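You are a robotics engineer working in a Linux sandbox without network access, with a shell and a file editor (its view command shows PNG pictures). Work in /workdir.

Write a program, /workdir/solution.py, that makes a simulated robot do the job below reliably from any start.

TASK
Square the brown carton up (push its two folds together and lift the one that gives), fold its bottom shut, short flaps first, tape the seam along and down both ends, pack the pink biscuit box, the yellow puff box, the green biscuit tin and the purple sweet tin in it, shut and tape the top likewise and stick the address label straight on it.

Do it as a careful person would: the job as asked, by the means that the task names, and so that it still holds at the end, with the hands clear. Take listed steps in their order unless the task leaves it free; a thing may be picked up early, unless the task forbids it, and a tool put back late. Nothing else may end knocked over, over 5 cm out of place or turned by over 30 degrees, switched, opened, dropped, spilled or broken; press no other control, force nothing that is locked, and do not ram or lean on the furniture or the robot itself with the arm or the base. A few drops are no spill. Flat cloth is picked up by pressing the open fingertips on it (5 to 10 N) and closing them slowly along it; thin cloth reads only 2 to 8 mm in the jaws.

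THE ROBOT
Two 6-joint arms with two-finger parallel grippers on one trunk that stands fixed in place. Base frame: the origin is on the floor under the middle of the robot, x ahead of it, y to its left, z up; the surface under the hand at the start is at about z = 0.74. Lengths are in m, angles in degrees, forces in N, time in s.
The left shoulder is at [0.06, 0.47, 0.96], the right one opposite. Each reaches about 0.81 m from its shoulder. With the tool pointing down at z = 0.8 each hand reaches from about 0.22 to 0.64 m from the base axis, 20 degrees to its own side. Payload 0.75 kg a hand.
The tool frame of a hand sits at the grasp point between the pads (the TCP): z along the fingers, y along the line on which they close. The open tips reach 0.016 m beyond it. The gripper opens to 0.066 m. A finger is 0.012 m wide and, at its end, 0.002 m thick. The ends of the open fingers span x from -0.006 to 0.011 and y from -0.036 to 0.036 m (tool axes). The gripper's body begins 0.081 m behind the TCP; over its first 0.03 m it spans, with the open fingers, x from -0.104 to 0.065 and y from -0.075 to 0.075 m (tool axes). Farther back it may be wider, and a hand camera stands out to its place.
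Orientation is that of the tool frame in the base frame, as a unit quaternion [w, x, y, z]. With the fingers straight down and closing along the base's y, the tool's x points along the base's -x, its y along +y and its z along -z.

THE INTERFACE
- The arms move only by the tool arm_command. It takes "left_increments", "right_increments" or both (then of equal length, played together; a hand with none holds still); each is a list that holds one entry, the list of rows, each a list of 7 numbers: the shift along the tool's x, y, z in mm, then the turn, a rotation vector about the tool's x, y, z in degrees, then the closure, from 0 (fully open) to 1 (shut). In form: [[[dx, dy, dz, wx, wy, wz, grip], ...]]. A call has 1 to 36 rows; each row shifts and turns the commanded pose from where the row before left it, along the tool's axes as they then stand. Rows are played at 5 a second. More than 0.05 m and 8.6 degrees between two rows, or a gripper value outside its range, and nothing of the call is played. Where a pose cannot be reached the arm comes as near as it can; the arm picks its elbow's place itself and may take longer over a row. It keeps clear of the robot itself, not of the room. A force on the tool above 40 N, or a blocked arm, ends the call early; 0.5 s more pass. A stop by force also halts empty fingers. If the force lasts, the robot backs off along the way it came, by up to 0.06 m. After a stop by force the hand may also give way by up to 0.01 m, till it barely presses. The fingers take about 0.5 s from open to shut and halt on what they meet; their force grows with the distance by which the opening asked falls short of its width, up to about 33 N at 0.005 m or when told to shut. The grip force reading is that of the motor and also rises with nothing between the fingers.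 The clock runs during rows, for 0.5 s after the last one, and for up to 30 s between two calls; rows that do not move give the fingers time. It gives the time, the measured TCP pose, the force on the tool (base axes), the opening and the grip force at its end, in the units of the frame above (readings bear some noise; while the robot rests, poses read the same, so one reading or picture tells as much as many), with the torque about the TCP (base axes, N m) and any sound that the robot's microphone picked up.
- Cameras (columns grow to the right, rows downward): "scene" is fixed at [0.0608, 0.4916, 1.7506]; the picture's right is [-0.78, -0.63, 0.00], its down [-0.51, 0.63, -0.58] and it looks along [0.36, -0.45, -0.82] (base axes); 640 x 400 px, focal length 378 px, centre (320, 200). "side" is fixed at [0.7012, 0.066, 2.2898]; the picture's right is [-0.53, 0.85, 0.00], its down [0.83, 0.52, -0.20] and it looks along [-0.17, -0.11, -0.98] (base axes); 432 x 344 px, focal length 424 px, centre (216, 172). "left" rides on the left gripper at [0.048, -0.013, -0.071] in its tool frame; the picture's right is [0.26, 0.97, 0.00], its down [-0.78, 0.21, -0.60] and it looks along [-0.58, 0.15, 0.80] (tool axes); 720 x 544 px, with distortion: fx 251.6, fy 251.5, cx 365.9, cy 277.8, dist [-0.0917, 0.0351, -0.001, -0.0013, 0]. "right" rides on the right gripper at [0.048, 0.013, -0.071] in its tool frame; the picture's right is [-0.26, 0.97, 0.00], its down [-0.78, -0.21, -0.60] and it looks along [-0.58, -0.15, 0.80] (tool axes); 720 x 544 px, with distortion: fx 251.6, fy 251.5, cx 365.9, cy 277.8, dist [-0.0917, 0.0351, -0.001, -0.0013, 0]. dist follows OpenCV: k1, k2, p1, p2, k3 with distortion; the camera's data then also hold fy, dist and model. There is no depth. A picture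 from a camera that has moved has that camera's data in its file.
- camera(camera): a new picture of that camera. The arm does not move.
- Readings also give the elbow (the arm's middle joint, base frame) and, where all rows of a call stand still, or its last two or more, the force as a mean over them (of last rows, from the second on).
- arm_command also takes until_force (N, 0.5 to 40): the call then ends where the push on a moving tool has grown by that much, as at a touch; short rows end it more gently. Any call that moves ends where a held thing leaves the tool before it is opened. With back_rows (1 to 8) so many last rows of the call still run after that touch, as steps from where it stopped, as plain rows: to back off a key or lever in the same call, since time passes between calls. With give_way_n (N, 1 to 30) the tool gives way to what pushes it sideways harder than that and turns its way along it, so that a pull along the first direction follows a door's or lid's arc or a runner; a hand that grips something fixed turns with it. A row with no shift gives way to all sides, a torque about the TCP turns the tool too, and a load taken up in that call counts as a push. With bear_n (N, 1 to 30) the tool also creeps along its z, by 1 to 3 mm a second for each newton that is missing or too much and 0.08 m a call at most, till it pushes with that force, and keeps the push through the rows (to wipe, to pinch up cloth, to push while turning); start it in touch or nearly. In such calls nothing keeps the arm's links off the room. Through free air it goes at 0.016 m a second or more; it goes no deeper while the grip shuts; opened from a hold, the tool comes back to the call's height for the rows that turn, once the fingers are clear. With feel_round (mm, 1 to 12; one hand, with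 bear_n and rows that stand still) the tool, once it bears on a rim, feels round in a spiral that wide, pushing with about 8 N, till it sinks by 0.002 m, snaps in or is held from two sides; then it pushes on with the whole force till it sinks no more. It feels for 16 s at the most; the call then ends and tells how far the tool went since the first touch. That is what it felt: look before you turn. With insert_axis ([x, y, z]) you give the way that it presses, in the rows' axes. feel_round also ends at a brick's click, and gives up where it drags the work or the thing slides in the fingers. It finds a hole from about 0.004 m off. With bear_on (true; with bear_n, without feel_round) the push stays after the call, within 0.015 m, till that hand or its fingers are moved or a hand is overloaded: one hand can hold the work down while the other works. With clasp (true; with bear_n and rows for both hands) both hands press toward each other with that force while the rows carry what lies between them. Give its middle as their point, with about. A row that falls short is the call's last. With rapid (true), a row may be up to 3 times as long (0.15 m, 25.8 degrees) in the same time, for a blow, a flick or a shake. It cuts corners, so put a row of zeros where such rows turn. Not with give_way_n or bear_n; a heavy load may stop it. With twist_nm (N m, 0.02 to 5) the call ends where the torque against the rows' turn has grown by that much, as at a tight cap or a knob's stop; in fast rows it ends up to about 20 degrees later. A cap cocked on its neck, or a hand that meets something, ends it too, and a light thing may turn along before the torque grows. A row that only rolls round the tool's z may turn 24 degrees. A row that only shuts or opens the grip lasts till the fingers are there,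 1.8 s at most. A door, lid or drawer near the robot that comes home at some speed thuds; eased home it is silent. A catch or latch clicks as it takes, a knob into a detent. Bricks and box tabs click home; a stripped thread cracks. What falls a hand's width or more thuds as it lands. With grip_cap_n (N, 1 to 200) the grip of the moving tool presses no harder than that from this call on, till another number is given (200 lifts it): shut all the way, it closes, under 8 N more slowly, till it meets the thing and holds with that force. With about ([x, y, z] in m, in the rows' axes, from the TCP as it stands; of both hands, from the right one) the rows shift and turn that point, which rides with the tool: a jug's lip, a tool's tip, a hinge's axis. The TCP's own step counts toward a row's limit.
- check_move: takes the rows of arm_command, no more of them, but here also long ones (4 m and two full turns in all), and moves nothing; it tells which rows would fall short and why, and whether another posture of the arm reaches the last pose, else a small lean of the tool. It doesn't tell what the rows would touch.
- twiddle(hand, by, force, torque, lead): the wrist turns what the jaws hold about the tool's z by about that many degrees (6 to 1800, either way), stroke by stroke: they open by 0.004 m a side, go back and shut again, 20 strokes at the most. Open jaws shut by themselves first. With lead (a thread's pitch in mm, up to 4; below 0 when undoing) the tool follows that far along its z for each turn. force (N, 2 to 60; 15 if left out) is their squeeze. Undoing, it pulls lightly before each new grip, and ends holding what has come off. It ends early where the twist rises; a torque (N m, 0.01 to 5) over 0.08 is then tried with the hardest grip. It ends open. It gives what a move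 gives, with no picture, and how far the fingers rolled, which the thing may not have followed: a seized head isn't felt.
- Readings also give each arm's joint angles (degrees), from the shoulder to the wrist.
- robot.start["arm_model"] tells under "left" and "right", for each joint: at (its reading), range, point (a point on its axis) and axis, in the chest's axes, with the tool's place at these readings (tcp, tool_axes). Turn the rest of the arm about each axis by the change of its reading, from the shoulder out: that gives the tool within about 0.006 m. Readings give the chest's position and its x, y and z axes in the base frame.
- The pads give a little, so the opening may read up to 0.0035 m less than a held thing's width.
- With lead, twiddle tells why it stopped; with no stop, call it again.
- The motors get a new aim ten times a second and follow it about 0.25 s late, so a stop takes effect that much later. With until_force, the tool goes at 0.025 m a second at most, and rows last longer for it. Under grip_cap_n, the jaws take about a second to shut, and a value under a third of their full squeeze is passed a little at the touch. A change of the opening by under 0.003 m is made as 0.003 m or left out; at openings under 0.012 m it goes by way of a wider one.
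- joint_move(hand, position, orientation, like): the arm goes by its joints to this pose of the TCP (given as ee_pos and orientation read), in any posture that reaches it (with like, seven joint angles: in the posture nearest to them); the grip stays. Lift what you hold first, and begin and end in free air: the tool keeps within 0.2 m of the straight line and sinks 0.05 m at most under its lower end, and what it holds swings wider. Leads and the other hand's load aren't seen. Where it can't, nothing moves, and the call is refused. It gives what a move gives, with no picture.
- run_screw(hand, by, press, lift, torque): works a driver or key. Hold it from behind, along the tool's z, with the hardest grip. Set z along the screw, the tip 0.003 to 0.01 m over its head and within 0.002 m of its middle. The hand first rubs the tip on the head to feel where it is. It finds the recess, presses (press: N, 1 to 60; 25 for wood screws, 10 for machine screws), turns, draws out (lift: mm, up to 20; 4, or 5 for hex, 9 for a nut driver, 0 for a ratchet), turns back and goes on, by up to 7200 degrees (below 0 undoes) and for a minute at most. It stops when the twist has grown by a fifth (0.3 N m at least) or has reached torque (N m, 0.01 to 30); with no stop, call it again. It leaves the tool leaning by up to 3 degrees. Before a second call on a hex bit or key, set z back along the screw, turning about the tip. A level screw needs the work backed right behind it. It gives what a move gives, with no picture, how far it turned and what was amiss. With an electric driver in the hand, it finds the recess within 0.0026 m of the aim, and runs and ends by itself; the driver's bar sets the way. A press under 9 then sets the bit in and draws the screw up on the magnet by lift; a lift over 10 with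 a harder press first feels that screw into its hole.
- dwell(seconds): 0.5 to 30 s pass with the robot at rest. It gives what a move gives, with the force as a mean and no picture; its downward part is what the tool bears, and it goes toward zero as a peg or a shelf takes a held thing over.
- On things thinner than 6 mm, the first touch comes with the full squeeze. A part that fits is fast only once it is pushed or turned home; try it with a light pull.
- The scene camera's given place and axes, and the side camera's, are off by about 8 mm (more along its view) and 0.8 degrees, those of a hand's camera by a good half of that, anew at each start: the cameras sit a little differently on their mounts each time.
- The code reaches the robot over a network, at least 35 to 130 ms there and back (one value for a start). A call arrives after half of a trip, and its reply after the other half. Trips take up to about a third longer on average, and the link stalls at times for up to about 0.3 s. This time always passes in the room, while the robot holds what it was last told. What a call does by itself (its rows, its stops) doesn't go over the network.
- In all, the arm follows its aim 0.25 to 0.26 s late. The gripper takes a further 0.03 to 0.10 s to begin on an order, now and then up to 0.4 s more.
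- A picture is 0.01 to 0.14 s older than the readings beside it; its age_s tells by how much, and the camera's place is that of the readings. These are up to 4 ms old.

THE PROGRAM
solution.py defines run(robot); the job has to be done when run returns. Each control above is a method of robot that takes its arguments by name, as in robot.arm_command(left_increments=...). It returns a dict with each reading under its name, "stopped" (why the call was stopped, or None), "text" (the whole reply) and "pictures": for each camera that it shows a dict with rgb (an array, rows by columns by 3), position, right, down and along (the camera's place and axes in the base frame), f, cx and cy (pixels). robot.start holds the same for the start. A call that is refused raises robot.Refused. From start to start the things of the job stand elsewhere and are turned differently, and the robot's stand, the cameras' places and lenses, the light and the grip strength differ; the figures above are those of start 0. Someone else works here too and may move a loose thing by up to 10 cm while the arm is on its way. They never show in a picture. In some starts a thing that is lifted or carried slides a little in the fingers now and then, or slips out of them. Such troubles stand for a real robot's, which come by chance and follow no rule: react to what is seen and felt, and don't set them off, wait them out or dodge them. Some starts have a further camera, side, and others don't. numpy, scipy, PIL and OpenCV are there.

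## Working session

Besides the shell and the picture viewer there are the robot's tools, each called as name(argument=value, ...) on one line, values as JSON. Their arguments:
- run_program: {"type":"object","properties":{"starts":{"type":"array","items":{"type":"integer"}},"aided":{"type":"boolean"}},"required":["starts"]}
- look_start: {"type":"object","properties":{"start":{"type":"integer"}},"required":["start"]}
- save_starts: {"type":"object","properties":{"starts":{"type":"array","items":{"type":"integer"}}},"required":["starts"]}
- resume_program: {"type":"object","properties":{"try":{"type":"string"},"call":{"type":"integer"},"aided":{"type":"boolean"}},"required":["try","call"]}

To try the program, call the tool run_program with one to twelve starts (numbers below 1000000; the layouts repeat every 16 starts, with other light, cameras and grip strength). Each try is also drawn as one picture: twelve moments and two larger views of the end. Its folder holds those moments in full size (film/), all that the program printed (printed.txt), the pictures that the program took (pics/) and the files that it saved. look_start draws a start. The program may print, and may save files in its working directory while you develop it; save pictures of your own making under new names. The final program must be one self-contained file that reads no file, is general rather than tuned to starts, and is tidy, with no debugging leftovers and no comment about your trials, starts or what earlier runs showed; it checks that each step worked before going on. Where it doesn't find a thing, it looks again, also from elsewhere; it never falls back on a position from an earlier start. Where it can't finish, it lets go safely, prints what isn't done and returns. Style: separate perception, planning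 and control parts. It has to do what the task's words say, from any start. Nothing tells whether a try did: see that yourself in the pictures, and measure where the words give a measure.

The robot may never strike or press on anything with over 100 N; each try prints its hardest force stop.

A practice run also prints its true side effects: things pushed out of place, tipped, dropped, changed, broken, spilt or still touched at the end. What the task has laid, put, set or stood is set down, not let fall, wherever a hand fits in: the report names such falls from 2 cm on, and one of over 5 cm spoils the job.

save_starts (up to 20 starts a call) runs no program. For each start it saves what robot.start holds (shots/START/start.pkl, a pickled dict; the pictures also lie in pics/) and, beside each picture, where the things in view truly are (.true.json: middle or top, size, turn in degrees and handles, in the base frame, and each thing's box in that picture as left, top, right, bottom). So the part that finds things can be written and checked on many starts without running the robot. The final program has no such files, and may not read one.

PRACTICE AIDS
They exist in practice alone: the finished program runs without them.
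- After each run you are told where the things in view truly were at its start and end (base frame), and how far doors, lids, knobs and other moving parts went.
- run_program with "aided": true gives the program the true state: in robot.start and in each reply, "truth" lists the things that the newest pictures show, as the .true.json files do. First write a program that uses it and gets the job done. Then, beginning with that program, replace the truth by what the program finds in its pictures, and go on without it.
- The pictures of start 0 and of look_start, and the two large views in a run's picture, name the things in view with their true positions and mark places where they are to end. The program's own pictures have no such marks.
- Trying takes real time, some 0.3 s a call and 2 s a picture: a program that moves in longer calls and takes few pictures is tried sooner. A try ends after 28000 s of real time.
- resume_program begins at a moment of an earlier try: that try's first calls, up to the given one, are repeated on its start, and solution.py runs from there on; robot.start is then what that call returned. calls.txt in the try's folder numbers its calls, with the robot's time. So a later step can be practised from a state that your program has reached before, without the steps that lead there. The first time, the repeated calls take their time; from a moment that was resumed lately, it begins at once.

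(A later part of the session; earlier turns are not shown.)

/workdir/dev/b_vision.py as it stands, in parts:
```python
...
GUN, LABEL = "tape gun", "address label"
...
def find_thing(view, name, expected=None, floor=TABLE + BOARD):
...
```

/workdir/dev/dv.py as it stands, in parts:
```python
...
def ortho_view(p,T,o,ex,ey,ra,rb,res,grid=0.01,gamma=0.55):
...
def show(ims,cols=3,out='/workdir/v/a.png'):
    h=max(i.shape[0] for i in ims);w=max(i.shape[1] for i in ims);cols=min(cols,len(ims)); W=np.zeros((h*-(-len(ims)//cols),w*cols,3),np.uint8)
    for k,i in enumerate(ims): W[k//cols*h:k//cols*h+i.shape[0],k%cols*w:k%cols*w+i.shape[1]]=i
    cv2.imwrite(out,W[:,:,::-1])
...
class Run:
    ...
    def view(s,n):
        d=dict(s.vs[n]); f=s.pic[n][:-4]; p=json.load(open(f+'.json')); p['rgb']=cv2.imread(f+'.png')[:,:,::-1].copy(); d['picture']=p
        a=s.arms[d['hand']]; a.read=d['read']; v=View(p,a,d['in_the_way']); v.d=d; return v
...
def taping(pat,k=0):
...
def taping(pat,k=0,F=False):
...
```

```bash
cd /workdir/dev; cat b_vision.py
```

```text
# ======================================================================
# Perception
# ======================================================================

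BOXES, TINS = ("pink biscuit box", "yellow puff box"), ("green biscuit tin", "purple sweet tin")
GUN, LABEL = "tape gun", "address label"
CARD, FLAP, HALF_LENGTH, HALF_WIDTH, HALF_HEIGHT, SHORT_DROP = 0.0035, 0.075, 0.11, 0.075, 0.048, 0.004
BOX_SIZE, TIN_SIZE, BOARD = (0.09, 0.052, 0.036), (0.056, 0.056, 0.037), 0.008
LABEL_SIZE, FEEDER_TOP = (0.114, 0.076, 0.0004), TABLE + 0.075
GUN_MIDDLE = TABLE + 0.029
TABLE_TINT = np.array([-0.22, -0.2])      # log(red / green) and log(blue / green) in white light
FLAT = 88.0                               # shear of the flat carton
WORK_AREA = np.array([(0.1, -0.7), (0.85, 0.7)])
CALIBRATION_SPREAD = (0.7, 1, 1, 2.5, 2.5, 2.5, 3, 3, 5, 0.4, 0.4, 0.4)     # joints (degrees), mount (mm, degrees)
CORNERS = np.array([(x, y, z) for x in (-1, 1) for y in (-1, 1) for z in (-1, 1)], float)
RING = np.array([(cosd(a), sind(a), z) for z in (-1, 1) for a in range(0, 360, 15)])


def ramp(value, width):
    return np.clip(value / width, -1, 1)


class View:
    """A hand camera's picture, freed of distortion, with the joint readings that place it."""

    def __init__(self, picture, arm, in_the_way=()):
        self.arm, self.read, self.in_the_way = arm, arm.read.copy(), in_the_way
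        self.focal = np.array([picture["f"], picture["fy"]])
        self.centre = np.array([picture["cx"], picture["cy"]])
        lens = np.c_[np.r_[np.diag(self.focal), [[0, 0]]], np.r_[self.centre, 1]]
        rgb = cv2.undistort(np.ascontiguousarray(picture["rgb"]), lens, np.asarray(picture["dist"], float))
        rgb = cv2.GaussianBlur(rgb.astype(np.float32), (0, 0), 0.8) + 6
        self.light = rgb.mean(axis=2)
        self.raw_tint = np.log(rgb[..., ::2] / rgb[..., 1:2])

    @property
    def pose(self):
        return forward(self.arm.hand, self.read + self.arm.offsets) @ self.arm.mount

    @property
    def tint(self):
        unclipped = np.clip((258 - self.light[..., None]) / 25, 0, 1)
        return np.moveaxis(self.raw_tint - unclipped * self.arm.cast.astype(np.float32), 2, 0)

    @property
    def hidden(self):
        ahead = [solid[at(inv(self.pose), solid)[:, 2] > 0.04] for solid in self.in_the_way]
        hulls = [cv2.convexHull(np.float32(self.project(solid)))[:, 0] for solid in ahead if len(solid)]
        return (paint(hulls, self.light.shape) > 0) | self.arm.blind

    @property
    def lit(self):
        return np.clip((self.light - 24) / 22, 0, 1) * ~self.hidden

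    def project(self, points, camera=None):
        camera = self.pose if camera is None else camera
        local = (points - camera[:3, 3]) @ camera[:3, :3]
        return self.centre + self.focal * local[..., :2] / np.maximum(local[..., 2:], 0.02)

    def at_height(self, pixel, z):
        ray = self.pose[:3, :3] @ np.r_[(pixel - self.centre) / self.focal, 1]
        return self.pose[:3, 3] + ray * (z - self.pose[2, 3]) / min(ray[2], -0.05)


def sample(image, pixels):
    return map_coordinates(image, [pixels[..., 1], pixels[..., 0]], order=1)


def learn_camera(arm, views):
    """A camera's colour cast from the table's green, and the part of its picture that the fingers hide."""
    tints = np.vstack([view.raw_tint[::6, ::6][view.light[::6, ::6] > 80] for view in views])
    table = TABLE_TINT
    for width in (0.2, 0.15, 0.1, 0.07, 0.07):
        table = np.median(tints[np.linalg.norm(tints - table, axis=1) < width], axis=0)
    arm.cast = table - TABLE_TINT
    dark = np.percentile([view.light for view in views], 65, axis=0) < 50
    arm.blind = cv2.dilate(cv2.morphologyEx(dark.astype(np.uint8), cv2.MORPH_OPEN, np.ones((5, 5))), np.ones((9, 9))) > 0


# Colour evidence: +1 on the thing, -1 on its surroundings, 0 where the picture doesn't tell.

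def brown(view):
    red, blue = view.tint
    return ramp(np.minimum(red + 0.01, -0.1 - blue), 0.12) * view.lit


def pink(view):
    red, blue = view.tint
    return ramp(np.minimum(red - 0.02, np.minimum(blue + 0.08 + 0.35 * red, 0.9 * red + 0.05 - blue)), 0.08) * view.lit


def yellow(view):
    red, blue = view.tint
    return ramp(np.minimum(np.minimum(red + 0.1, -0.06 - blue), 3 * (0.02 - 0.3 * blue - red)), 0.1) * view.lit


def blue_or_orange(view):
    red, blue = view.tint
    return ramp(np.maximum(np.minimum(blue - 0.1, -0.2 - red), np.minimum(red + 0.03, -0.08 - blue)), 0.12) * view.lit


def white(view):
    red, blue = view.tint
    bright = view.light / np.percentile(view.light, 99.5) - 0.68
    return ramp(np.minimum(bright, np.minimum(red + 0.14, blue + 0.22)), 0.08) * ~view.hidden


def glare(view):
    red, blue = view.tint
    bright = view.light / np.percentile(view.light, 99.5) - 0.8
    return ramp(np.minimum(bright, np.minimum(0.12 - np.abs(red - 0.03), 0.2 - np.abs(blue))), 0.06) * ~view.hidden


def block(T, size, centre=(0, 0, 0)):
    return at(T, CORNERS * size / 2 + centre)


def drum(T, size, centre=(0, 0, 0)):
    return at(T, RING * size / 2 + centre)


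# Shapes, as convex solids. The goods and the label have their frame in the middle of their top.

def box_shape(T):
    return [block(T, BOX_SIZE, (0, 0, -BOX_SIZE[2] / 2))]


def tin_shape(T):
    return [drum(T, TIN_SIZE, (0, 0, -TIN_SIZE[2] / 2))]


def label_shape(T):
    return [block(T, LABEL_SIZE)]


def gun_shape(T):
    return [block(T, (0.15, 0.022, 0.023), (-0.079, -0.0175, 0)), drum(T, (0.11, 0.11, 0.047), (0.0367, 0.009, 0.002))]


class Carton:
    """The carton's place, its shear, and the angles of its upper flaps: near, far, left and right."""

    def __init__(self, stance, x, y, yaw, shear, flaps=(0, 0, 0, 0)):
        self.stance, self.x, self.y, self.yaw, self.shear = stance, x, y, yaw, shear
        self.flaps = np.array(flaps, float)

    @staticmethod
    def lying_on(base, shear):
        x, y, _ = at(base, -HALF_WIDTH * sind(shear) * Y)
        return Carton("lying", x, y, heading(base[:3, 0]), shear)

    @staticmethod
    def standing(stance, place, flaps):
        return Carton(stance, *place[:2, 3], heading(place[:3, 0]), 0.0, flaps)

    def with_flaps(self, *flaps):
        return self.like(np.r_[self.numbers[:4], flaps])

    @property
    def numbers(self):
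        return np.r_[self.x, self.y, self.yaw, self.shear, self.flaps]

    def like(self, numbers):
        return Carton(self.stance, *numbers[:4], numbers[4:8])

    @property
    def middle(self):
        """Frame in the middle of the walls: y along the long ones, z toward the upper opening."""
        if self.stance == "lying":
            return pose((self.x, self.y, TABLE + CARD + HALF_WIDTH * cosd(self.shear)), rot_z(self.yaw) @ rot_y(-90))
        legs = FLAP + 0.001 if self.stance == "bottom up" else 0.0025
        return flat_pose(self.x, self.y, self.yaw, TABLE + legs + HALF_HEIGHT)

    @property
    def base(self):
        """Frame on the table, in the middle of the wall that the carton lies on."""
        return flat_pose(self.x, self.y, self.yaw) @ pose(HALF_WIDTH * sind(self.shear) * Y)

    @property
    def rim(self):
        """Frame in the middle of the upper opening, level with the hinges of the long flaps."""
        return self.middle @ pose(HALF_HEIGHT * Z)

    def solids(self):
        across = np.array([cosd(self.shear), -sind(self.shear), 0])
        outward = np.array([-X, X, np.cross(Z, across), np.cross(across, Z)])
        along = np.array([Y, Y, across, across])
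        centres = np.array([-HALF_WIDTH * across, HALF_WIDTH * across, HALF_LENGTH * Y, -HALF_LENGTH * Y])
        centres = centres + outward * CARD / 2
        length = np.repeat([HALF_LENGTH, HALF_WIDTH], 2)[:, None]
        height = np.repeat([HALF_HEIGHT, HALF_HEIGHT - SHORT_DROP], 2)[:, None]
        panels = [(centres, along * length, outward * CARD / 2, height * Z)]
        for end, angles in ((1, self.flaps[:, None]), (-1, np.full((4, 1), 90.0 * (self.stance == "upright")))):
            way, face = end * cosd(angles) * Z - sind(angles) * outward, end * sind(angles) * Z + cosd(angles) * outward
            panels.append((centres + end * height * Z + way * FLAP / 2, along * (length - 0.003), face * CARD / 2,
                           way * FLAP / 2))
        centre, *halves = (np.vstack(part) for part in zip(*panels))
        return list(at(self.middle, centre[:, None] + CORNERS @ np.stack(halves, axis=1)))


def paint(hulls, shape, scale=1.0):
    mask = np.zeros(shape, np.uint8)
    for hull in hulls:
        cv2.fillConvexPoly(mask, np.int32(np.clip(hull * scale, -2000, 2000) * 16), 1, shift=4)
    return mask


def hulls_of(view, solids, camera=None):
    """The picture's pixels of all corners, and for each solid the numbers of the corners on its outline."""
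    pixels = view.project(np.vstack(solids), camera)
    starts = np.cumsum([0] + [len(solid) for solid in solids])
    return pixels, [a + cv2.convexHull(np.float32(pixels[a:b]), returnPoints=False)[:, 0]
                    for a, b in zip(starts, starts[1:])]


class Outline:
    """Points along a model's outline in a view, each matched with the nearest edge of the evidence."""

    def __init__(self, view, evidence, solids, camera, reach):
        pixels, hulls = hulls_of(view, solids, camera)
        first, second = np.concatenate(hulls), np.concatenate([np.roll(hull, -1) for hull in hulls])
        side = pixels[second] - pixels[first]
        length = np.linalg.norm(side, axis=1)
        counts = np.where(length > 3, np.minimum(np.ceil(length / 6), 80), 0).astype(int)
        edge = np.repeat(np.arange(len(first)), counts)
        share = np.concatenate([(np.arange(n) + 0.5) / max(n, 1) for n in counts])[:, None]
        point = pixels[first[edge]] + share * side[edge]
        normal = side[edge, ::-1] * (1, -1) / length[edge, None]
        inside = np.all((point > 8) & (point < np.array(evidence.shape[::-1]) - 8), axis=1)
        free = inside & (sample(paint([pixels[h] for h in hulls], evidence.shape), point + 2 * normal) == 0)
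        edge, share, point, normal = edge[free], share[free], point[free], normal[free]

        steps = np.arange(-reach - 4, reach + 5)
        profile = sample(evidence, point[:, None] + steps[:, None] * normal[:, None])
        count = 2 * reach + 2
        window = [profile[:, k:k + count] for k in range(8)]
        crossing = (window[3] > 0) & (window[4] <= 0) & (sum(window[:3]) > 1.0) & (sum(window[5:]) < -1.0)
        offset = steps[3:3 + count] + window[3] / np.maximum(window[3] - window[4], 1e-6)
        nearest = np.where(crossing, np.abs(offset), np.inf).argmin(axis=1)[:, None]
        found, offset = (np.take_along_axis(a, nearest, 1)[:, 0] for a in (crossing, offset))
        self.agree = int(np.sum(found & (np.abs(offset) < 2.5)))
        self.clash = int(np.sum(~(found & (np.abs(offset) < 2.5))
                                & ((profile[:, reach] < -0.6) | (profile[:, reach + 8] > 0.6))))
        self.first, self.second = first[edge[found]], second[edge[found]]
        self.share, self.normal = share[found], normal[found]
        self.target = point[found] + offset[found, None] * self.normal

    def misses(self, pixels):
        point = pixels[self.first] * (1 - self.share) + pixels[self.second] * self.share
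        return np.sum((point - self.target) * self.normal, axis=1)


def fit_outline(views, evidence, shape, start, spread, cameras=None, reaches=(24, 14, 8, 4, 3), prior=None):
    """The numbers that lay a shape's outline on the edges seen, and how many points agree and clash."""
    start, spread = np.asarray(start, float), np.asarray(spread, float)
    prior = start if prior is None else prior
    free = np.flatnonzero(spread)
    fixed_cameras = [view.pose for view in views]
    cameras = cameras or (lambda numbers: fixed_cameras)

    def numbers_of(steps):
        return prior + np.bincount(free, steps * spread[free], len(start))

    def outlines_of(numbers, reach):
        return [Outline(view, image, shape(numbers), camera, reach)
                for view, image, camera in zip(views, evidence, cameras(numbers))]

    def misses(steps):
        numbers = numbers_of(steps)
        corners = np.vstack(shape(numbers))
        return np.concatenate([outline.misses(view.project(corners, camera))
                               for outline, view, camera in zip(outlines, views, cameras(numbers))])

    steps = (start - prior)[free] / spread[free]
    for reach in reaches:
        outlines, noise = outlines_of(numbers_of(steps), reach), max(1.0, reach / 5)
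        for _ in range(3):
            miss = misses(steps)
            slope = np.array([misses(steps + 0.01 * e) - miss for e in np.eye(len(free))]) / 0.01
            weighted = slope / (noise ** 2 + miss ** 2) / 8
            steps = steps - np.linalg.solve(weighted @ slope.T + np.eye(len(free)), weighted @ miss + steps)
    outlines = outlines_of(numbers_of(steps), 4)
    return numbers_of(steps), sum(o.agree for o in outlines), sum(o.clash for o in outlines)


def best_overlap(views, evidence, shape, candidates, steps):
    """The best of some candidates by how much of the evidence they cover, improved by a pattern search."""
    small = [cv2.resize(image, None, fx=0.25, fy=0.25, interpolation=cv2.INTER_AREA) for image in evidence]
    cameras = [view.pose for view in views]

    def overlap(numbers):
        solids, total = shape(numbers), 0.0
        for view, image, camera in zip(views, small, cameras):
            pixels, hulls = hulls_of(view, solids, camera)
            total += float(np.vdot(image, paint([pixels[h] - 1.5 for h in hulls], image.shape, 0.25)))
        return total

    score, best = max(((overlap(c), np.asarray(c, float)) for c in candidates), key=lambda pair: pair[0])
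    for scale in (1.0, 0.5, 0.25):
        for _ in range(12):
            before = score
            for step in (sign * scale * row for row in np.diag(steps) if row.any() for sign in (1, -1)):
                trial = overlap(best + step)
                if trial > score:
                    score, best = trial, best + step
            if score == before:
                break
    return best


def blobs(view, evidence, z, count=3):
    """Where the largest patches of evidence lie on the table, if they are at a height z."""
    mask = cv2.morphologyEx(np.uint8(evidence > 0.3), cv2.MORPH_OPEN, np.ones((3, 3)))
    _, _, stats, centres = cv2.connectedComponentsWithStats(cv2.morphologyEx(mask, cv2.MORPH_CLOSE, np.ones((7, 7))))
    places = [view.at_height(centres[k], z)[:2] for k in 1 + np.argsort(-stats[1:, 4]) if stats[k, 4] > 60]
    return [p for p in places if np.all((p > WORK_AREA[0]) & (p < WORK_AREA[1]))][:count]


def fits_well(agree, clash, least=40):
    return agree >= least and clash <= 0.35 * agree


def calibrate(views):
    """Find both arms' joint offsets and camera mounts from views of the flat carton, and return that carton."""
    arms = list(dict.fromkeys(view.arm for view in views))
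    for arm in arms:
        learn_camera(arm, [view for view in views if view.arm is arm])
    evidence = [brown(view) for view in views]
    flat = Carton("lying", 0, 0, 0, FLAT)

    def shape(numbers):
        return flat.like(numbers).solids()

    def cameras(numbers):
        errors = dict(zip(arms, numbers[8:].reshape(-1, 12)))
        mounts = {arm: camera_mount(arm.hand) @ small_pose(errors[arm][6:]) for arm in arms}
        return [forward(v.arm.hand, v.read + errors[v.arm][:6]) @ mounts[v.arm] for v in views]

    places = [p for view, image in zip(views, evidence) for p in blobs(view, image, TABLE, 1)]
    if not places:
        return None
    candidates = [(*np.median(places, axis=0), yaw, *flat.numbers[3:]) for yaw in range(-90, 90, 15)]
    rough = best_overlap(views, evidence, shape, candidates, (0.02, 0.02, 6, 0, 0, 0, 0, 0))
    numbers, agree, clash = fit_outline(
        views, evidence, shape, np.r_[rough, np.zeros(12 * len(arms))],
        np.r_[0.04, 0.04, 8, np.zeros(5), np.tile(CALIBRATION_SPREAD, len(arms))], cameras, (50, 36, 24, 14, 8, 6, 4, 3))
    if not fits_well(agree, 2 * clash, 30 * len(views)):
        return None
    for arm, errors in zip(arms, numbers[8:].reshape(-1, 12)):
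        arm.offsets, arm.mount = errors[:6], camera_mount(arm.hand) @ small_pose(errors[6:])
    return flat.like(numbers)


def find_carton(views, guesses, spread):
    """The carton as whichever guess fits the views best once it is adjusted within a spread, or None."""
    evidence, found = [brown(view) for view in views], []
    for guess in guesses:
        def shape(numbers):
            return guess.like(numbers).solids()

        shifts = [np.r_[x, y, np.zeros(6)] for x in (0, -0.06, 0.06) for y in (0, -0.06, 0.06)]
        steps = np.r_[0.016, 0.016, 6, spread[0] / 2, np.zeros(4)]
        rough = best_overlap(views, evidence, shape, guess.numbers + np.array(shifts), steps)
        for start in (guess.numbers, rough):
            numbers, agree, clash = fit_outline(views, evidence, shape, start, np.r_[0.03, 0.03, 10, spread])
            found.append((agree - clash, agree, clash, guess.like(numbers)))
    _, agree, clash, carton = max(found, key=lambda entry: entry[0])
    return carton if fits_well(agree, clash, 50 * len(views)) else None


def find_shape(view, colour, shape_at, height, period, expected=None, glossy=False):
    """The frame of a thing that lies flat with that frame at a known height, or None."""
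    def shape(numbers):
        return shape_at(flat_pose(*numbers, height))

    own = colour(view)
    evidence, found = [np.maximum(own, glare(view)) if glossy else own], []
    starts = [best_overlap([view], evidence, shape, [(*place, yaw) for yaw in range(-period // 2, period // 2, 15)],
                           (0.012, 0.012, 8)) for place in blobs(view, own, height, 4)]
    if expected is not None:
        starts.append((*expected[:2, 3], heading(expected[:3, 0])))
    for start in starts:
        numbers, agree, clash = fit_outline([view], evidence, shape, start, (0.01, 0.01, 8), reaches=(20, 12, 8, 4, 3))
        pixels, hulls = hulls_of(view, shape(numbers))
        if fits_well(agree, clash, 25) and np.mean(own[paint([pixels[h] for h in hulls], own.shape) > 0] > 0.3) > 0.2:
            found.append((agree - 2 * clash, *numbers))
    if not found:
        return None
    _, x, y, yaw = max(found)
    return flat_pose(x, y, wrap(yaw, period), height)


def from_above(view, image, frame, half, step):
    """An image of a view as it lies on the plane of a frame; x grows with the rows and y with the columns."""
    axes = [np.arange(-h, h + step / 2, step) for h in half]
    grid = np.stack([*np.meshgrid(*axes, indexing="ij"), np.zeros([len(axis) for axis in axes])], axis=-1)
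    pixels = np.float32(view.project(at(frame, grid)))
    return cv2.remap(np.float32(image), pixels[..., 0], pixels[..., 1], cv2.INTER_LINEAR)


def find_tin(view, purple, height):
    """The frame of the purple or the green tin, found by the golden rim of its lid, or None."""
    red, blue = view.tint
    middle = pose(view.at_height(view.centre * (1, 0.6), height))
    gold, lid = (from_above(view, image * view.lit, middle, (0.25, 0.25), 0.001) for image in (red - blue, blue))
    ridge = np.clip(cv2.morphologyEx(gold, cv2.MORPH_TOPHAT, np.ones((7, 7))) / 0.25, 0, 1)
    radius = np.hypot(*np.mgrid[-36:37, -36:37])
    rim, around, inside = (np.float32(m / m.sum()) for m in (abs(radius - 26.5) < 1.2, abs(radius - 33) < 2, radius < 20))
    score = cv2.filter2D(ridge, -1, rim - around) * ((cv2.filter2D(lid, -1, inside) > 0) == purple)
    best = np.unravel_index(score.argmax(), score.shape)
    return shifted(middle, np.r_[np.array(best) / 1000 - 0.25, 0]) if score[best] > 0.42 else None


def find_thing(view, name, expected=None, floor=TABLE + BOARD):
    if name in BOXES:
        colour = pink if "pink" in name else yellow
        return find_shape(view, colour, box_shape, floor + BOX_SIZE[2], 180, expected, glossy=True)
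    if name in TINS:
        return find_tin(view, "purple" in name, floor + TIN_SIZE[2])
    if name == GUN:
        return find_shape(view, blue_or_orange, gun_shape, GUN_MIDDLE, 360, expected)
    return find_shape(view, white, label_shape, FEEDER_TOP, 180, expected)


def tape_cover(view, face, half):
    """For each 2 mm along a strip on a face: 1 if tape lies on it, 0 if it is bare, and nan if it can't be told."""
    red, blue = view.tint
    gold, lit, light = (from_above(view, image, face, (0.06, half), 0.002) for image in (red - blue, view.lit, view.light))
    card = np.r_[0:10, 51:61]
    strip = slice(27, 34)
    clear = (lit[strip].min(axis=0) > 0.5) & (light[strip].max(axis=0) < 235) & (lit[card].mean(axis=0) > 0.3)
    richer = gold[strip].min(axis=0) - np.sum(gold[card] * lit[card], axis=0) / (lit[card].sum(axis=0) + 1e-6)
    return np.where(clear, richer > 0.12, np.nan)
```

```bash
cd /workdir/dev; cat dv.py; cat x4.py; cat lg sm; ls /workdir/runs | tail -30; ls /workdir/runs/096_start7 | head -80
```

```text
import pickle,glob,sys,warnings; warnings.simplefilter("ignore")
exec(open('/workdir/dev/a_geom.py').read())
for f in sorted(glob.glob('/workdir/dev/b_*.py')): exec(open(f).read())
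exec(open('/workdir/dev/c_control.py').read())
for f in sorted(glob.glob('/workdir/dev/d_*.py')): exec(open(f).read())
np.set_printoptions(precision=3,suppress=True,linewidth=200)
def proj(p,T,X):
    c=(np.asarray(X)-T[:3,3])@T[:3,:3]; x=c[...,0]/c[...,2]; y=c[...,1]/c[...,2]
    if 'dist' in p:
        k1,k2,p1,p2,k3=p['dist']; r=x*x+y*y; f=1+k1*r+k2*r*r
        x,y=x*f+2*p1*x*y+p2*(r+2*x*x), y*f+p1*(r+2*y*y)+2*p2*x*y
    u=np.stack([p['f']*x+p['cx'],p.get('fy',p['f'])*y+p['cy']],-1); u[c[...,2]<0.005]=-1e4; return u
def ortho_view(p,T,o,ex,ey,ra,rb,res,grid=0.01,gamma=0.55):
    a=np.arange(ra[0],ra[1],res); b=np.arange(rb[1],rb[0],-res)
    P=np.asarray(o)+a[None,:,None]*np.asarray(ex)+b[:,None,None]*np.asarray(ey); u=proj(p,T,P).astype(np.float32)
    im=cv2.remap(p['rgb'],u[...,0],u[...,1],cv2.INTER_CUBIC); im=(255*(im/255.)**gamma).astype(np.uint8); ov=im.copy()
    for g in np.arange(np.ceil(ra[0]/grid)*grid,ra[1],grid):
        x=int(round((g-ra[0])/res)); cv2.line(ov,(x,0),(x,len(b)),(255,0,0),1); cv2.putText(im,f'{g*1000:.0f}',(x+1,10),0,0.33,(255,255,0),1)
    for g in np.arange(np.ceil(rb[0]/grid)*grid,rb[1],grid):
        y=int(round((rb[1]-g)/res)); cv2.line(ov,(0,y),(len(a),y),(255,0,0),1); cv2.putText(im,f'{g*1000:.0f}',(1,y-1),0,0.33,(255,255,0),1)
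    return cv2.addWeighted(im,0.7,ov,0.3,0)
def show(ims,cols=3,out='/workdir/v/a.png'):
    h=max(i.shape[0] for i in ims);w=max(i.shape[1] for i in ims);cols=min(cols,len(ims)); W=np.zeros((h*-(-len(ims)//cols),w*cols,3),np.uint8)
    for k,i in enumerate(ims): W[k//cols*h:k//cols*h+i.shape[0],k%cols*w:k%cols*w+i.shape[1]]=i
    cv2.imwrite(out,W[:,:,::-1])
def load(pat):
    f=sorted(glob.glob('/workdir/runs/'+pat))[-1]; p,arms,truth=pickle.load(open(f,'rb')); c=f[:-4].split('_')[-1]
    tcp={h:forward(h,a[0]+a[1]) for h,a in arms.items()}
    T=tcp[c]@arms[c][2] if c in arms else pose(p['position'],square_up(np.c_[p['right'],p['down'],p['along']]))
    return p,T,tcp,truth
def mkview(d,arm):
    arm.read=d['read']; v=View(d['picture'],arm); v.d=d; return v
def overlay(v,solids,ev=None,camera=None,scale=0.6):
    p=v.d['picture']; K=np.array([[p['f'],0,p['cx']],[0,p['fy'],p['cy']],[0,0,1]]); im=cv2.undistort(p['rgb'],K,np.array(p['dist']))
    im=(255*(im/255.)**0.75).astype(np.uint8)
    if solids:
        px,hs=hulls_of(v,solids,camera); m=paint([px[h] for h in hs],im.shape[:2]); cs,_=cv2.findContours(m,cv2.RETR_LIST,cv2.CHAIN_APPROX_NONE); cv2.drawContours(im,cs,-1,(255,0,0),1)
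        if ev is not None:
            for t in Outline(v,ev,solids,camera,4).target: cv2.circle(im,tuple(np.int32(t+0.5).tolist()),2,(0,0,255),-1)
    return cv2.resize(im[::-1,::-1],None,fx=scale,fy=scale,interpolation=cv2.INTER_AREA)
def flat_true(t):
    t=t['brown carton']; yaw=t['yaw']+90; c=np.array(t['centre'])-rot_z(yaw)@(0,0.075,0); return Carton('lying',c[0],c[1],yaw,88)
def data(s):
    D=pickle.load(open(f'/workdir/runs/076_start{s}/data.pkl','rb')); arms={h:Arm(h) for h in SIDE}; C=pickle.load(open('/workdir/dev/cals.pkl','rb'))[s]
    for h in arms: arms[h].__dict__.update(C[h])
    return D,arms
import json
def revive(o):
    if isinstance(o, tuple) and o and isinstance(o[0], str) and o[0] == '@':
        c = globals()[o[1]]; x = Arm('left') if c is Arm else c.__new__(c); x.__dict__.update(revive(o[2]))
        if c is Arm and np.ndim(x.blind) == 1: x.blind = np.unpackbits(x.blind).reshape(544, 720) > 0
        return x
    return {k: revive(v) for k, v in o.items()} if isinstance(o, dict) else o
class Run:
    def __init__(s,pat='[0-9]*'):
        s.d=sorted(glob.glob('/workdir/runs/'+pat+'*/'))[-1]; s.rec,vs=pickle.load(open(s.d+'rec.pkl','rb')); s.vs={v['n']:v for v in vs}
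        s.job=revive(pickle.load(open(s.d+'state_end.pkl','rb'))[2]); s.arms=s.job.body.arms
        pics=sorted((f for f in glob.glob(s.d+'pics/*.png') if '/000_' not in f),key=lambda f:int(f.split('/')[-1].split('_')[0]))
        ns=[int(l.split()[0]) for l in open(s.d+'calls.txt') if l.split()[-1]=='camera']; s.pic=dict(zip(ns[::-1],pics[::-1]))
    def view(s,n):
        d=dict(s.vs[n]); f=s.pic[n][:-4]; p=json.load(open(f+'.json')); p['rgb']=cv2.imread(f+'.png')[:,:,::-1].copy(); d['picture']=p
        a=s.arms[d['hand']]; a.read=d['read']; v=View(p,a,d['in_the_way']); v.d=d; return v
    def moves(s,a,b):
        for n,t,w,r,H in s.rec:
            if a<=n<=b: print(n,f'{t:.0f}',w,r[0] or '',*[f"| {h[0]} {x['pose'][:3,3]} e{((x['pose']-x['goal'])[:3,3]*1000).round().astype(int)} P{x['push'].round().astype(int)} w{x['width']}" for h,x in H.items()])
def evim(ev,scale=0.6): return cv2.resize(np.uint8(np.repeat(ev[::-1,::-1,None],3,2)*127+128),None,fx=scale,fy=scale,interpolation=cv2.INTER_AREA)
def taping(pat,k=0):
    R=Run(pat); L=open(R.d+'log.txt').read().split('\n'); st=[int(l.split('call')[1].split()[0]) for l in L if '> run_tape' in l][k]
    heard={int(l.split()[1]):l.split('heard: ')[1] for l in L if 'heard' in l}
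    c=revive(pickle.load(open(R.d+f'state_{st:03d}.pkl','rb'))[2]).carton; out=[]
    for n,t,w,_,H in R.rec:
        if st+3<n<st+24 and w[0]=='run_tape':
            if 'right' in H:
                P,G=(inv(c.rim)@H['right'][k]@inv(GUN_GRASP)@ROLLER for k in ('pose','goal')); out.append(f"{n} {(P[:3,3]*1000).round().astype(int)} e{((P-G)[:3,3]*1000).round().astype(int)} p{-np.degrees(np.arctan2(P[2,0],P[1,0])):.0f} w{H['right']['width']*1000:.1f} {heard.get(n,'')}")
            else: out.append(f"{n} L e{((inv(c.rim)@H['left']['pose']-inv(c.rim)@H['left']['goal'])[:3,3]*1000).round().astype(int)}")
    print(pat,' | '.join(out).replace('[ ','[').replace('  ',' '))
def taping(pat,k=0,F=False):
    R=Run(pat); L=open(R.d+'log.txt').read().split('\n'); st=[int(l.split('call')[1].split()[0]) for l in L if '> run_tape' in l][k]
    heard={int(l.split()[1]):l.split('heard: ')[1] for l in L if 'heard' in l}
    c=revive(pickle.load(open(R.d+f'state_{st:03d}.pkl','rb'))[2]).carton; out=[]
    for n,t,w,_,H in R.rec:
        if n>st+3:
            if w[0]=='put_gun_back': break
            if 'right' in H:
                P,G=(inv(c.rim)@H['right'][k]@inv(GUN_GRASP)@ROLLER for k in ('pose','goal')); i=lambda v:','.join(str(int(round(x))) for x in v)
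                out.append(f"{n} {i(P[:3,3]*1000)} e{i((P-G)[1:3,3]*1000)} p{-np.degrees(np.arctan2(P[2,0],P[1,0])):.0f} w{H['right']['width']*1000:.1f} {heard.get(n,'')}"+(f" F{i(c.rim[:3,:3].T@H['right']['F'])}" if F else ''))
    print(pat,' | '.join(out).replace('  ',' '))
RESUME="/workdir/runs/096_start7/state_243.pkl"
def EXPERIMENT(j):
    b=j.body; right=j.right; rim=j.carton.rim; top=0.0015+ROLLER_RADIUS+0.005; wall=END_WALL+ROLLER_RADIUS
    right.push_point = at(inv(GUN_GRASP), ROLLER[:3, 3])
    b.approach(0.12, right=[rim @ with_roller(*p) for p in ((-0.09,0.08,-30),(-0.09,0.03,-25),(0.1,top,22))])
    b.press(right=-9*Z); b.move(0.04,right=rim@with_roller(-0.09,top,-25)); b.move(0.04,right=rim@with_roller(-0.045,top,-25))
    b.press(left=0); b.move(0.08, left=rim @ astride_seam(0.025))
    b.move(0.08, {"left": closure(0.002)}, left=[rim @ beside_seam(0.03), rim @ beside_seam(0.008)])
    b.press(left=-18 * Z); b.move(0.04, left=rim @ beside_seam(0))
    def one(s,pitch,force,dx=0,roll=0):
        def P(off,z,p=pitch): return rim@pose((dx,s*(wall+off),z),rot_y(roll))@with_roller(0,0,p)
        b.press(right=0); b.move(0.15,right=[rim@with_roller(0,0.07,-25),P(0.03,0.05,pitch*0.7-7),P(0.025,0.02)]); out=[]
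        zs=(0.002,-0.008,-0.018,-0.028) if s>0 else (-0.032,-0.02,-0.008,0.0)
        b.move(0.06,right=P(0.01,zs[0])); b.press(right=rim[:3,:3]@(0,-s*force,0))
        for z in zs:
            b.heard=''; b.move(0.03,right=P(0,z)); r=at(inv(rim)@right.pose,right.push_point)*1000
            out.append(f"{r[0]:.0f},{r[1]:.0f},{r[2]:.0f} w{right.width*1000:.1f} "+b.heard.replace('heard: ','').replace('rip','R').replace('snap','S').replace(', ',''))
        b.press(right=0); b.move(0.1,right=[P(0.03,zs[-1]),P(0.03,0.05,pitch*0.7-7)])
        TAP.camera(camera='left'); log(s,pitch,force,dx,roll,' | '.join(out),true_carton()[:34])
    for a,c in (((-72,7),(22,7,-0.004)),((-72,10),(22,10,-0.004)),((-82,7),(30,7,-0.004)),((-90,7),(40,7,-0.004)),((-82,5),(40,5,-0.004)),((-72,5),(40,7,-0.004,12)),((-72,4),(22,5,-0.004))):
        one(-1,*a); one(1,*c)
#!/bin/bash
# compact log of newest run (or given pattern)
cd /workdir/runs; d=$(ls -d ${1:-[0-9]}*/|sort|tail -1); echo $d
sed -E 's/ (bbf|btf|fbf|ftf|lbf|ltf|rbf|rtf)[=~]-?[01]\b//g; s/ (bw|rw)[=~][0-9]+//g; s/; the commanded pose is now.*//; s/array//g; s/ +/ /g' $d/log.txt | cut -c1-${W:-230}
#!/bin/bash
# one line per start of a batch: troubles and end
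cd /workdir/runs; p=${1:-$(ls -d [0-9]*/|sort|tail -1|cut -c1-3)}
for d in $(ls -d ${p}_*/|sort -V); do echo "$d $(grep '^==' $d/log.txt|tail -1|cut -c1-30) | $(grep '^end' $d/log.txt|cut -c1-14) pops $(grep -c '> pop_open' $d/log.txt) drags $(grep -c '> drag_flat' $d/log.txt) raises $(grep -c '> raise_walls' $d/log.txt) snaps $(grep -o snap $d/log.txt|wc -l)"
grep -E 'TROUBLE|thud|Traceback|Error|stopped' $d/log.txt | grep -vE "^ +! [0-9]+ [0-9.]+ stopped in row [0-9]+ \(.* hand\): the held thing left the tool" | sed -E "s/; the commanded pose is now.*//; s/ +/ /g; s/, \('require', [0-9]+\)//" | cut -c1-${W:-170}; done
081_start2
082_start2
083_start2
084_start2
085_start2
086_start2
087_start2
088_start2
089_start2
090_start2
091_start0
091_start1
091_start3
091_start4
091_start5
091_start9
092_start0
093_start0
094_start0
095_start0
096_start10
096_start11
096_start3
096_start4
096_start5
096_start6
096_start7
096_start8
097_start7
dry
calls.txt
film
film.png
log.txt
pics
printed.txt
rec.pkl
solution.py
state_000.pkl
state_102.pkl
state_110.pkl
state_114.pkl
state_128.pkl
state_154.pkl
state_178.pkl
state_189.pkl
state_210.pkl
state_221.pkl
state_231.pkl
state_243.pkl
state_269.pkl
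state_275.pkl
state_287.pkl
state_295.pkl
state_297.pkl
state_307.pkl
state_319.pkl
state_345.pkl
state_351.pkl
state_363.pkl
state_371.pkl
state_end.pkl
```

```bash
cd /workdir/dev; rm -f /workdir/v/a.png; cat > t.py <<'E'
exec(open('/workdir/dev/dv.py').read())
for s,k in (('096_start7',0),('096_start3',0),('096_start3',1),('096_start8',0),('096_start4',0)): taping(s,k); print()
R=Run('096_start3'); ns=[n for n in R.vs if 231<n<245 and R.vs[n]['hand']=='right']; print(ns)
L=open(R.d+'log.txt').read().split('\n'); ns=[int(l.split()[1]) for l in L if 'thing' in l and 'tape gun' in l]; print(ns)
v=R.view(ns[1]); g=R.job.things[GUN]
T=find_thing(v,GUN); p=v.d['picture']
show([ortho_view(p,v.pose,T[:3,3],T[:3,0],T[:3,1],(-0.17,0.19),(-0.1,0.09),0.0004,0.02)])
E
python3 t.py; ./lg 097 | tail -20
```

```text
096_start7 247 -2,-133,-40 e-1,-8 p-72 w21.7 | 248 3,-117,-41 e7,-9 p-70 w22.7 rip | 249 3,-111,-8 e13,-6 p-63 w23.1 | 250 5,-99,25 e18,1 p-46 w21.7 | 251 2,-94,20 e13,-5 p-39 w21.7 | 252 6,-97,19 e8,6 p-37 w21.7 snap, rip | 253 4,-82,19 e13,6 p-31 w21.7 rip | 254 -1,-39,18 e11,0 p-25 w21.7 rip | 258 0,20,18 e10,0 p-25 w21.7 rip, rip | 259 -2,69,18 e9,0 p-20 w21.7 rip, rip | 260 -4,95,15 e7,-3 p2 w21.7 rip | 261 -2,113,12 e10,-3 p23 w22.0 rip | 262 -2,148,-7 e14,-13 p20 w21.7 | 263 3,132,-8 e1,-5 p21 w21.7 | 264 8,105,-15 e-19,-11 p19 w24.1 | 265 8,105,-37 e-20,-8 p20 w24.1 | 266 9,105,-29 e-19,0 p-0 w24.1 snap | 267 2,155,-32 e0,-4 p-1 w24.1 | 269 1,0,142 e0,-8 p-20 w23.8 

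096_start3 250 2,-131,-37 e1,-5 p-72 w21.6 | 251 3,-122,-39 e3,-7 p-70 w21.6 rip | 252 3,-117,-9 e7,-7 p-63 w22.1 rip, rip | 253 7,-100,26 e18,2 p-46 w21.6 | 254 4,-94,21 e13,-3 p-39 w21.6 | 255 5,-94,15 e11,2 p-36 w21.6 rip | 256 2,-81,14 e14,2 p-31 w21.6 rip | 257 0,-38,14 e12,0 p-25 w21.6 rip | 261 -4,20,15 e10,0 p-25 w21.6 rip, rip | 262 0,68,15 e8,0 p-19 w21.6 rip, rip | 263 -2,95,14 e7,-1 p2 w21.6 rip | 264 -3,114,12 e11,-2 p24 w21.6 rip | 265 -2,149,-7 e14,-13 p20 w21.6 | 266 5,132,-6 e1,-3 p21 w21.6 | 267 8,116,-14 e-9,-11 p19 w23.0 rip | 268 9,115,-37 e-10,-9 p19 w23.0 rip | 269 8,114,-37 e-11,-9 p-2 w23.2 snap | 270 2,156,-34 e2,-6 p-1 w23.2 | 272 1,1,141 e1,-9 p-20 w22.1 

096_start3 458 -1,-132,-38 e1,-6 p-72 w21.8 | 459 2,-119,-40 e5,-8 p-70 w22.1 rip | 460 3,-115,-7 e10,-5 p-63 w22.4 rip, rip | 461 2,-98,26 e19,1 p-46 w21.8 | 462 1,-94,20 e13,-4 p-39 w21.8 | 463 3,-95,16 e11,4 p-36 w21.8 rip | 464 1,-82,16 e13,3 p-31 w21.8 rip | 465 -4,-37,16 e13,0 p-25 w21.8 rip | 469 1,21,16 e11,0 p-25 w21.8 rip | 470 -1,69,16 e9,0 p-19 w21.8 rip, rip | 471 -2,94,13 e6,-2 p2 w21.8 rip | 472 -2,112,11 e9,-2 p24 w21.8 rip | 473 -3,149,-9 e14,-14 p20 w21.6 | 474 6,132,-9 e1,-6 p21 w21.6 | 475 9,116,-17 e-9,-13 p19 w23.0 rip | 476 8,114,-42 e-10,-13 p19 w23.0 rip, snap, rip | 477 10,116,-38 e-9,-9 p-2 w23.0 snap | 478 3,157,-34 e2,-6 p-1 w23.0 | 480 2,2,146 e2,-4 p-21 w22.1 

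096_start8 258 -1,-132,-39 e0,-7 p-72 w21.6 | 259 2,-124,-40 e1,-8 p-69 w21.6 rip | 260 2,-117,-10 e7,-8 p-63 w22.3 rip | 261 5,-99,25 e19,1 p-46 w21.6 rip | 262 3,-95,19 e13,-5 p-39 w21.6 | 263 7,-95,16 e10,3 p-37 w21.6 rip | 264 4,-83,16 e12,3 p-31 w21.6 rip | 265 -1,-38,16 e12,0 p-25 w21.6 rip | 269 0,20,17 e10,1 p-25 w21.6 rip | 270 -2,67,17 e7,0 p-19 w21.6 rip, rip | 271 -3,94,16 e6,-2 p2 w21.6 rip | 272 -2,112,13 e9,-2 p24 w21.6 rip | 273 -2,149,-7 e15,-14 p20 w21.6 | 274 5,131,-7 e1,-5 p21 w21.6 | 275 8,115,-15 e-10,-12 p19 w23.2 rip | 276 8,114,-38 e-10,-10 p19 w23.0 rip | 277 9,114,-35 e-10,-8 p-2 w23.0 snap | 278 2,156,-34 e1,-6 p-1 w23.0 | 280 2,0,141 e0,-9 p-20 w21.9 

096_start4 263 -1,-135,-39 e-2,-7 p-72 w21.9 | 264 2,-119,-39 e5,-7 p-70 w22.4 rip | 265 2,-113,-7 e11,-5 p-63 w22.7 rip | 266 4,-99,27 e18,2 p-46 w21.9 | 267 3,-95,20 e12,-4 p-39 w21.9 | 268 6,-96,18 e10,6 p-37 w21.9 rip | 269 3,-83,19 e12,6 p-31 w21.6 rip | 270 -2,-37,18 e13,0 p-26 w21.6 rip | 274 -2,22,18 e12,0 p-25 w21.6 rip | 275 1,70,18 e10,-1 p-20 w21.6 rip, rip | 276 -2,97,16 e9,-2 p1 w21.6 rip | 277 -1,111,14 e8,-2 p23 w21.6 rip | 278 -2,149,-4 e14,-12 p20 w21.6 | 279 5,133,-6 e2,-4 p20 w21.6 | 280 9,109,-12 e-16,-9 p19 w24.0 | 281 8,108,-35 e-16,-8 p19 w23.8 | 282 8,108,-30 e-16,-3 p-1 w23.8 snap | 283 4,156,-32 e2,-4 p-1 w24.0 | 285 3,-1,143 e-1,-7 p-20 w23.8 

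[234, 237, 241]
[113, 237, 241, 445, 449]
 ! 309 472.9 heard: rip
 ! 313 478.1 heard: rip, snap | stopped in row 9 (right hand): the arm was blocked
Traceback (most recent call last):
 File "solution.py", line 1896, in run
 if EXPERIMENT: EXPERIMENT(JOB)
 ~~~~~~~~~~^^^^^
 File "solution.py", line 1932, in EXPERIMENT
 one(-1,*a); one(1,*c)
 ~~~^^^^^^
 File "solution.py", line 1929, in one
 b.press(right=0); b.move(0.1,right=[P(0.03,zs[-1]),P(0.03,0.05,pitch*0.7-7)])
 ~~~~~~^^^^^^^^^^^^^^^^^^^^^^^^^^^^^^^^^^^^^^^^^^^^^^^^^^^^^
 File "solution.py", line 1158, in move
 self.play(paths, grips)
 ~~~~~~~~~^^^^^^^^^^^^^^
 File "solution.py", line 1092, in play
 raise Trouble(stopped)
<run_path>.Trouble: stopped in row 9 (right hand): the arm was blocked

end 313 478.1 mid [ 0.443 -0.022 0.864] yaw 60.0 tilt 90 bbf=91 btf=-2 fbf=90 lbf=95 lw=88 rbf~96 
```

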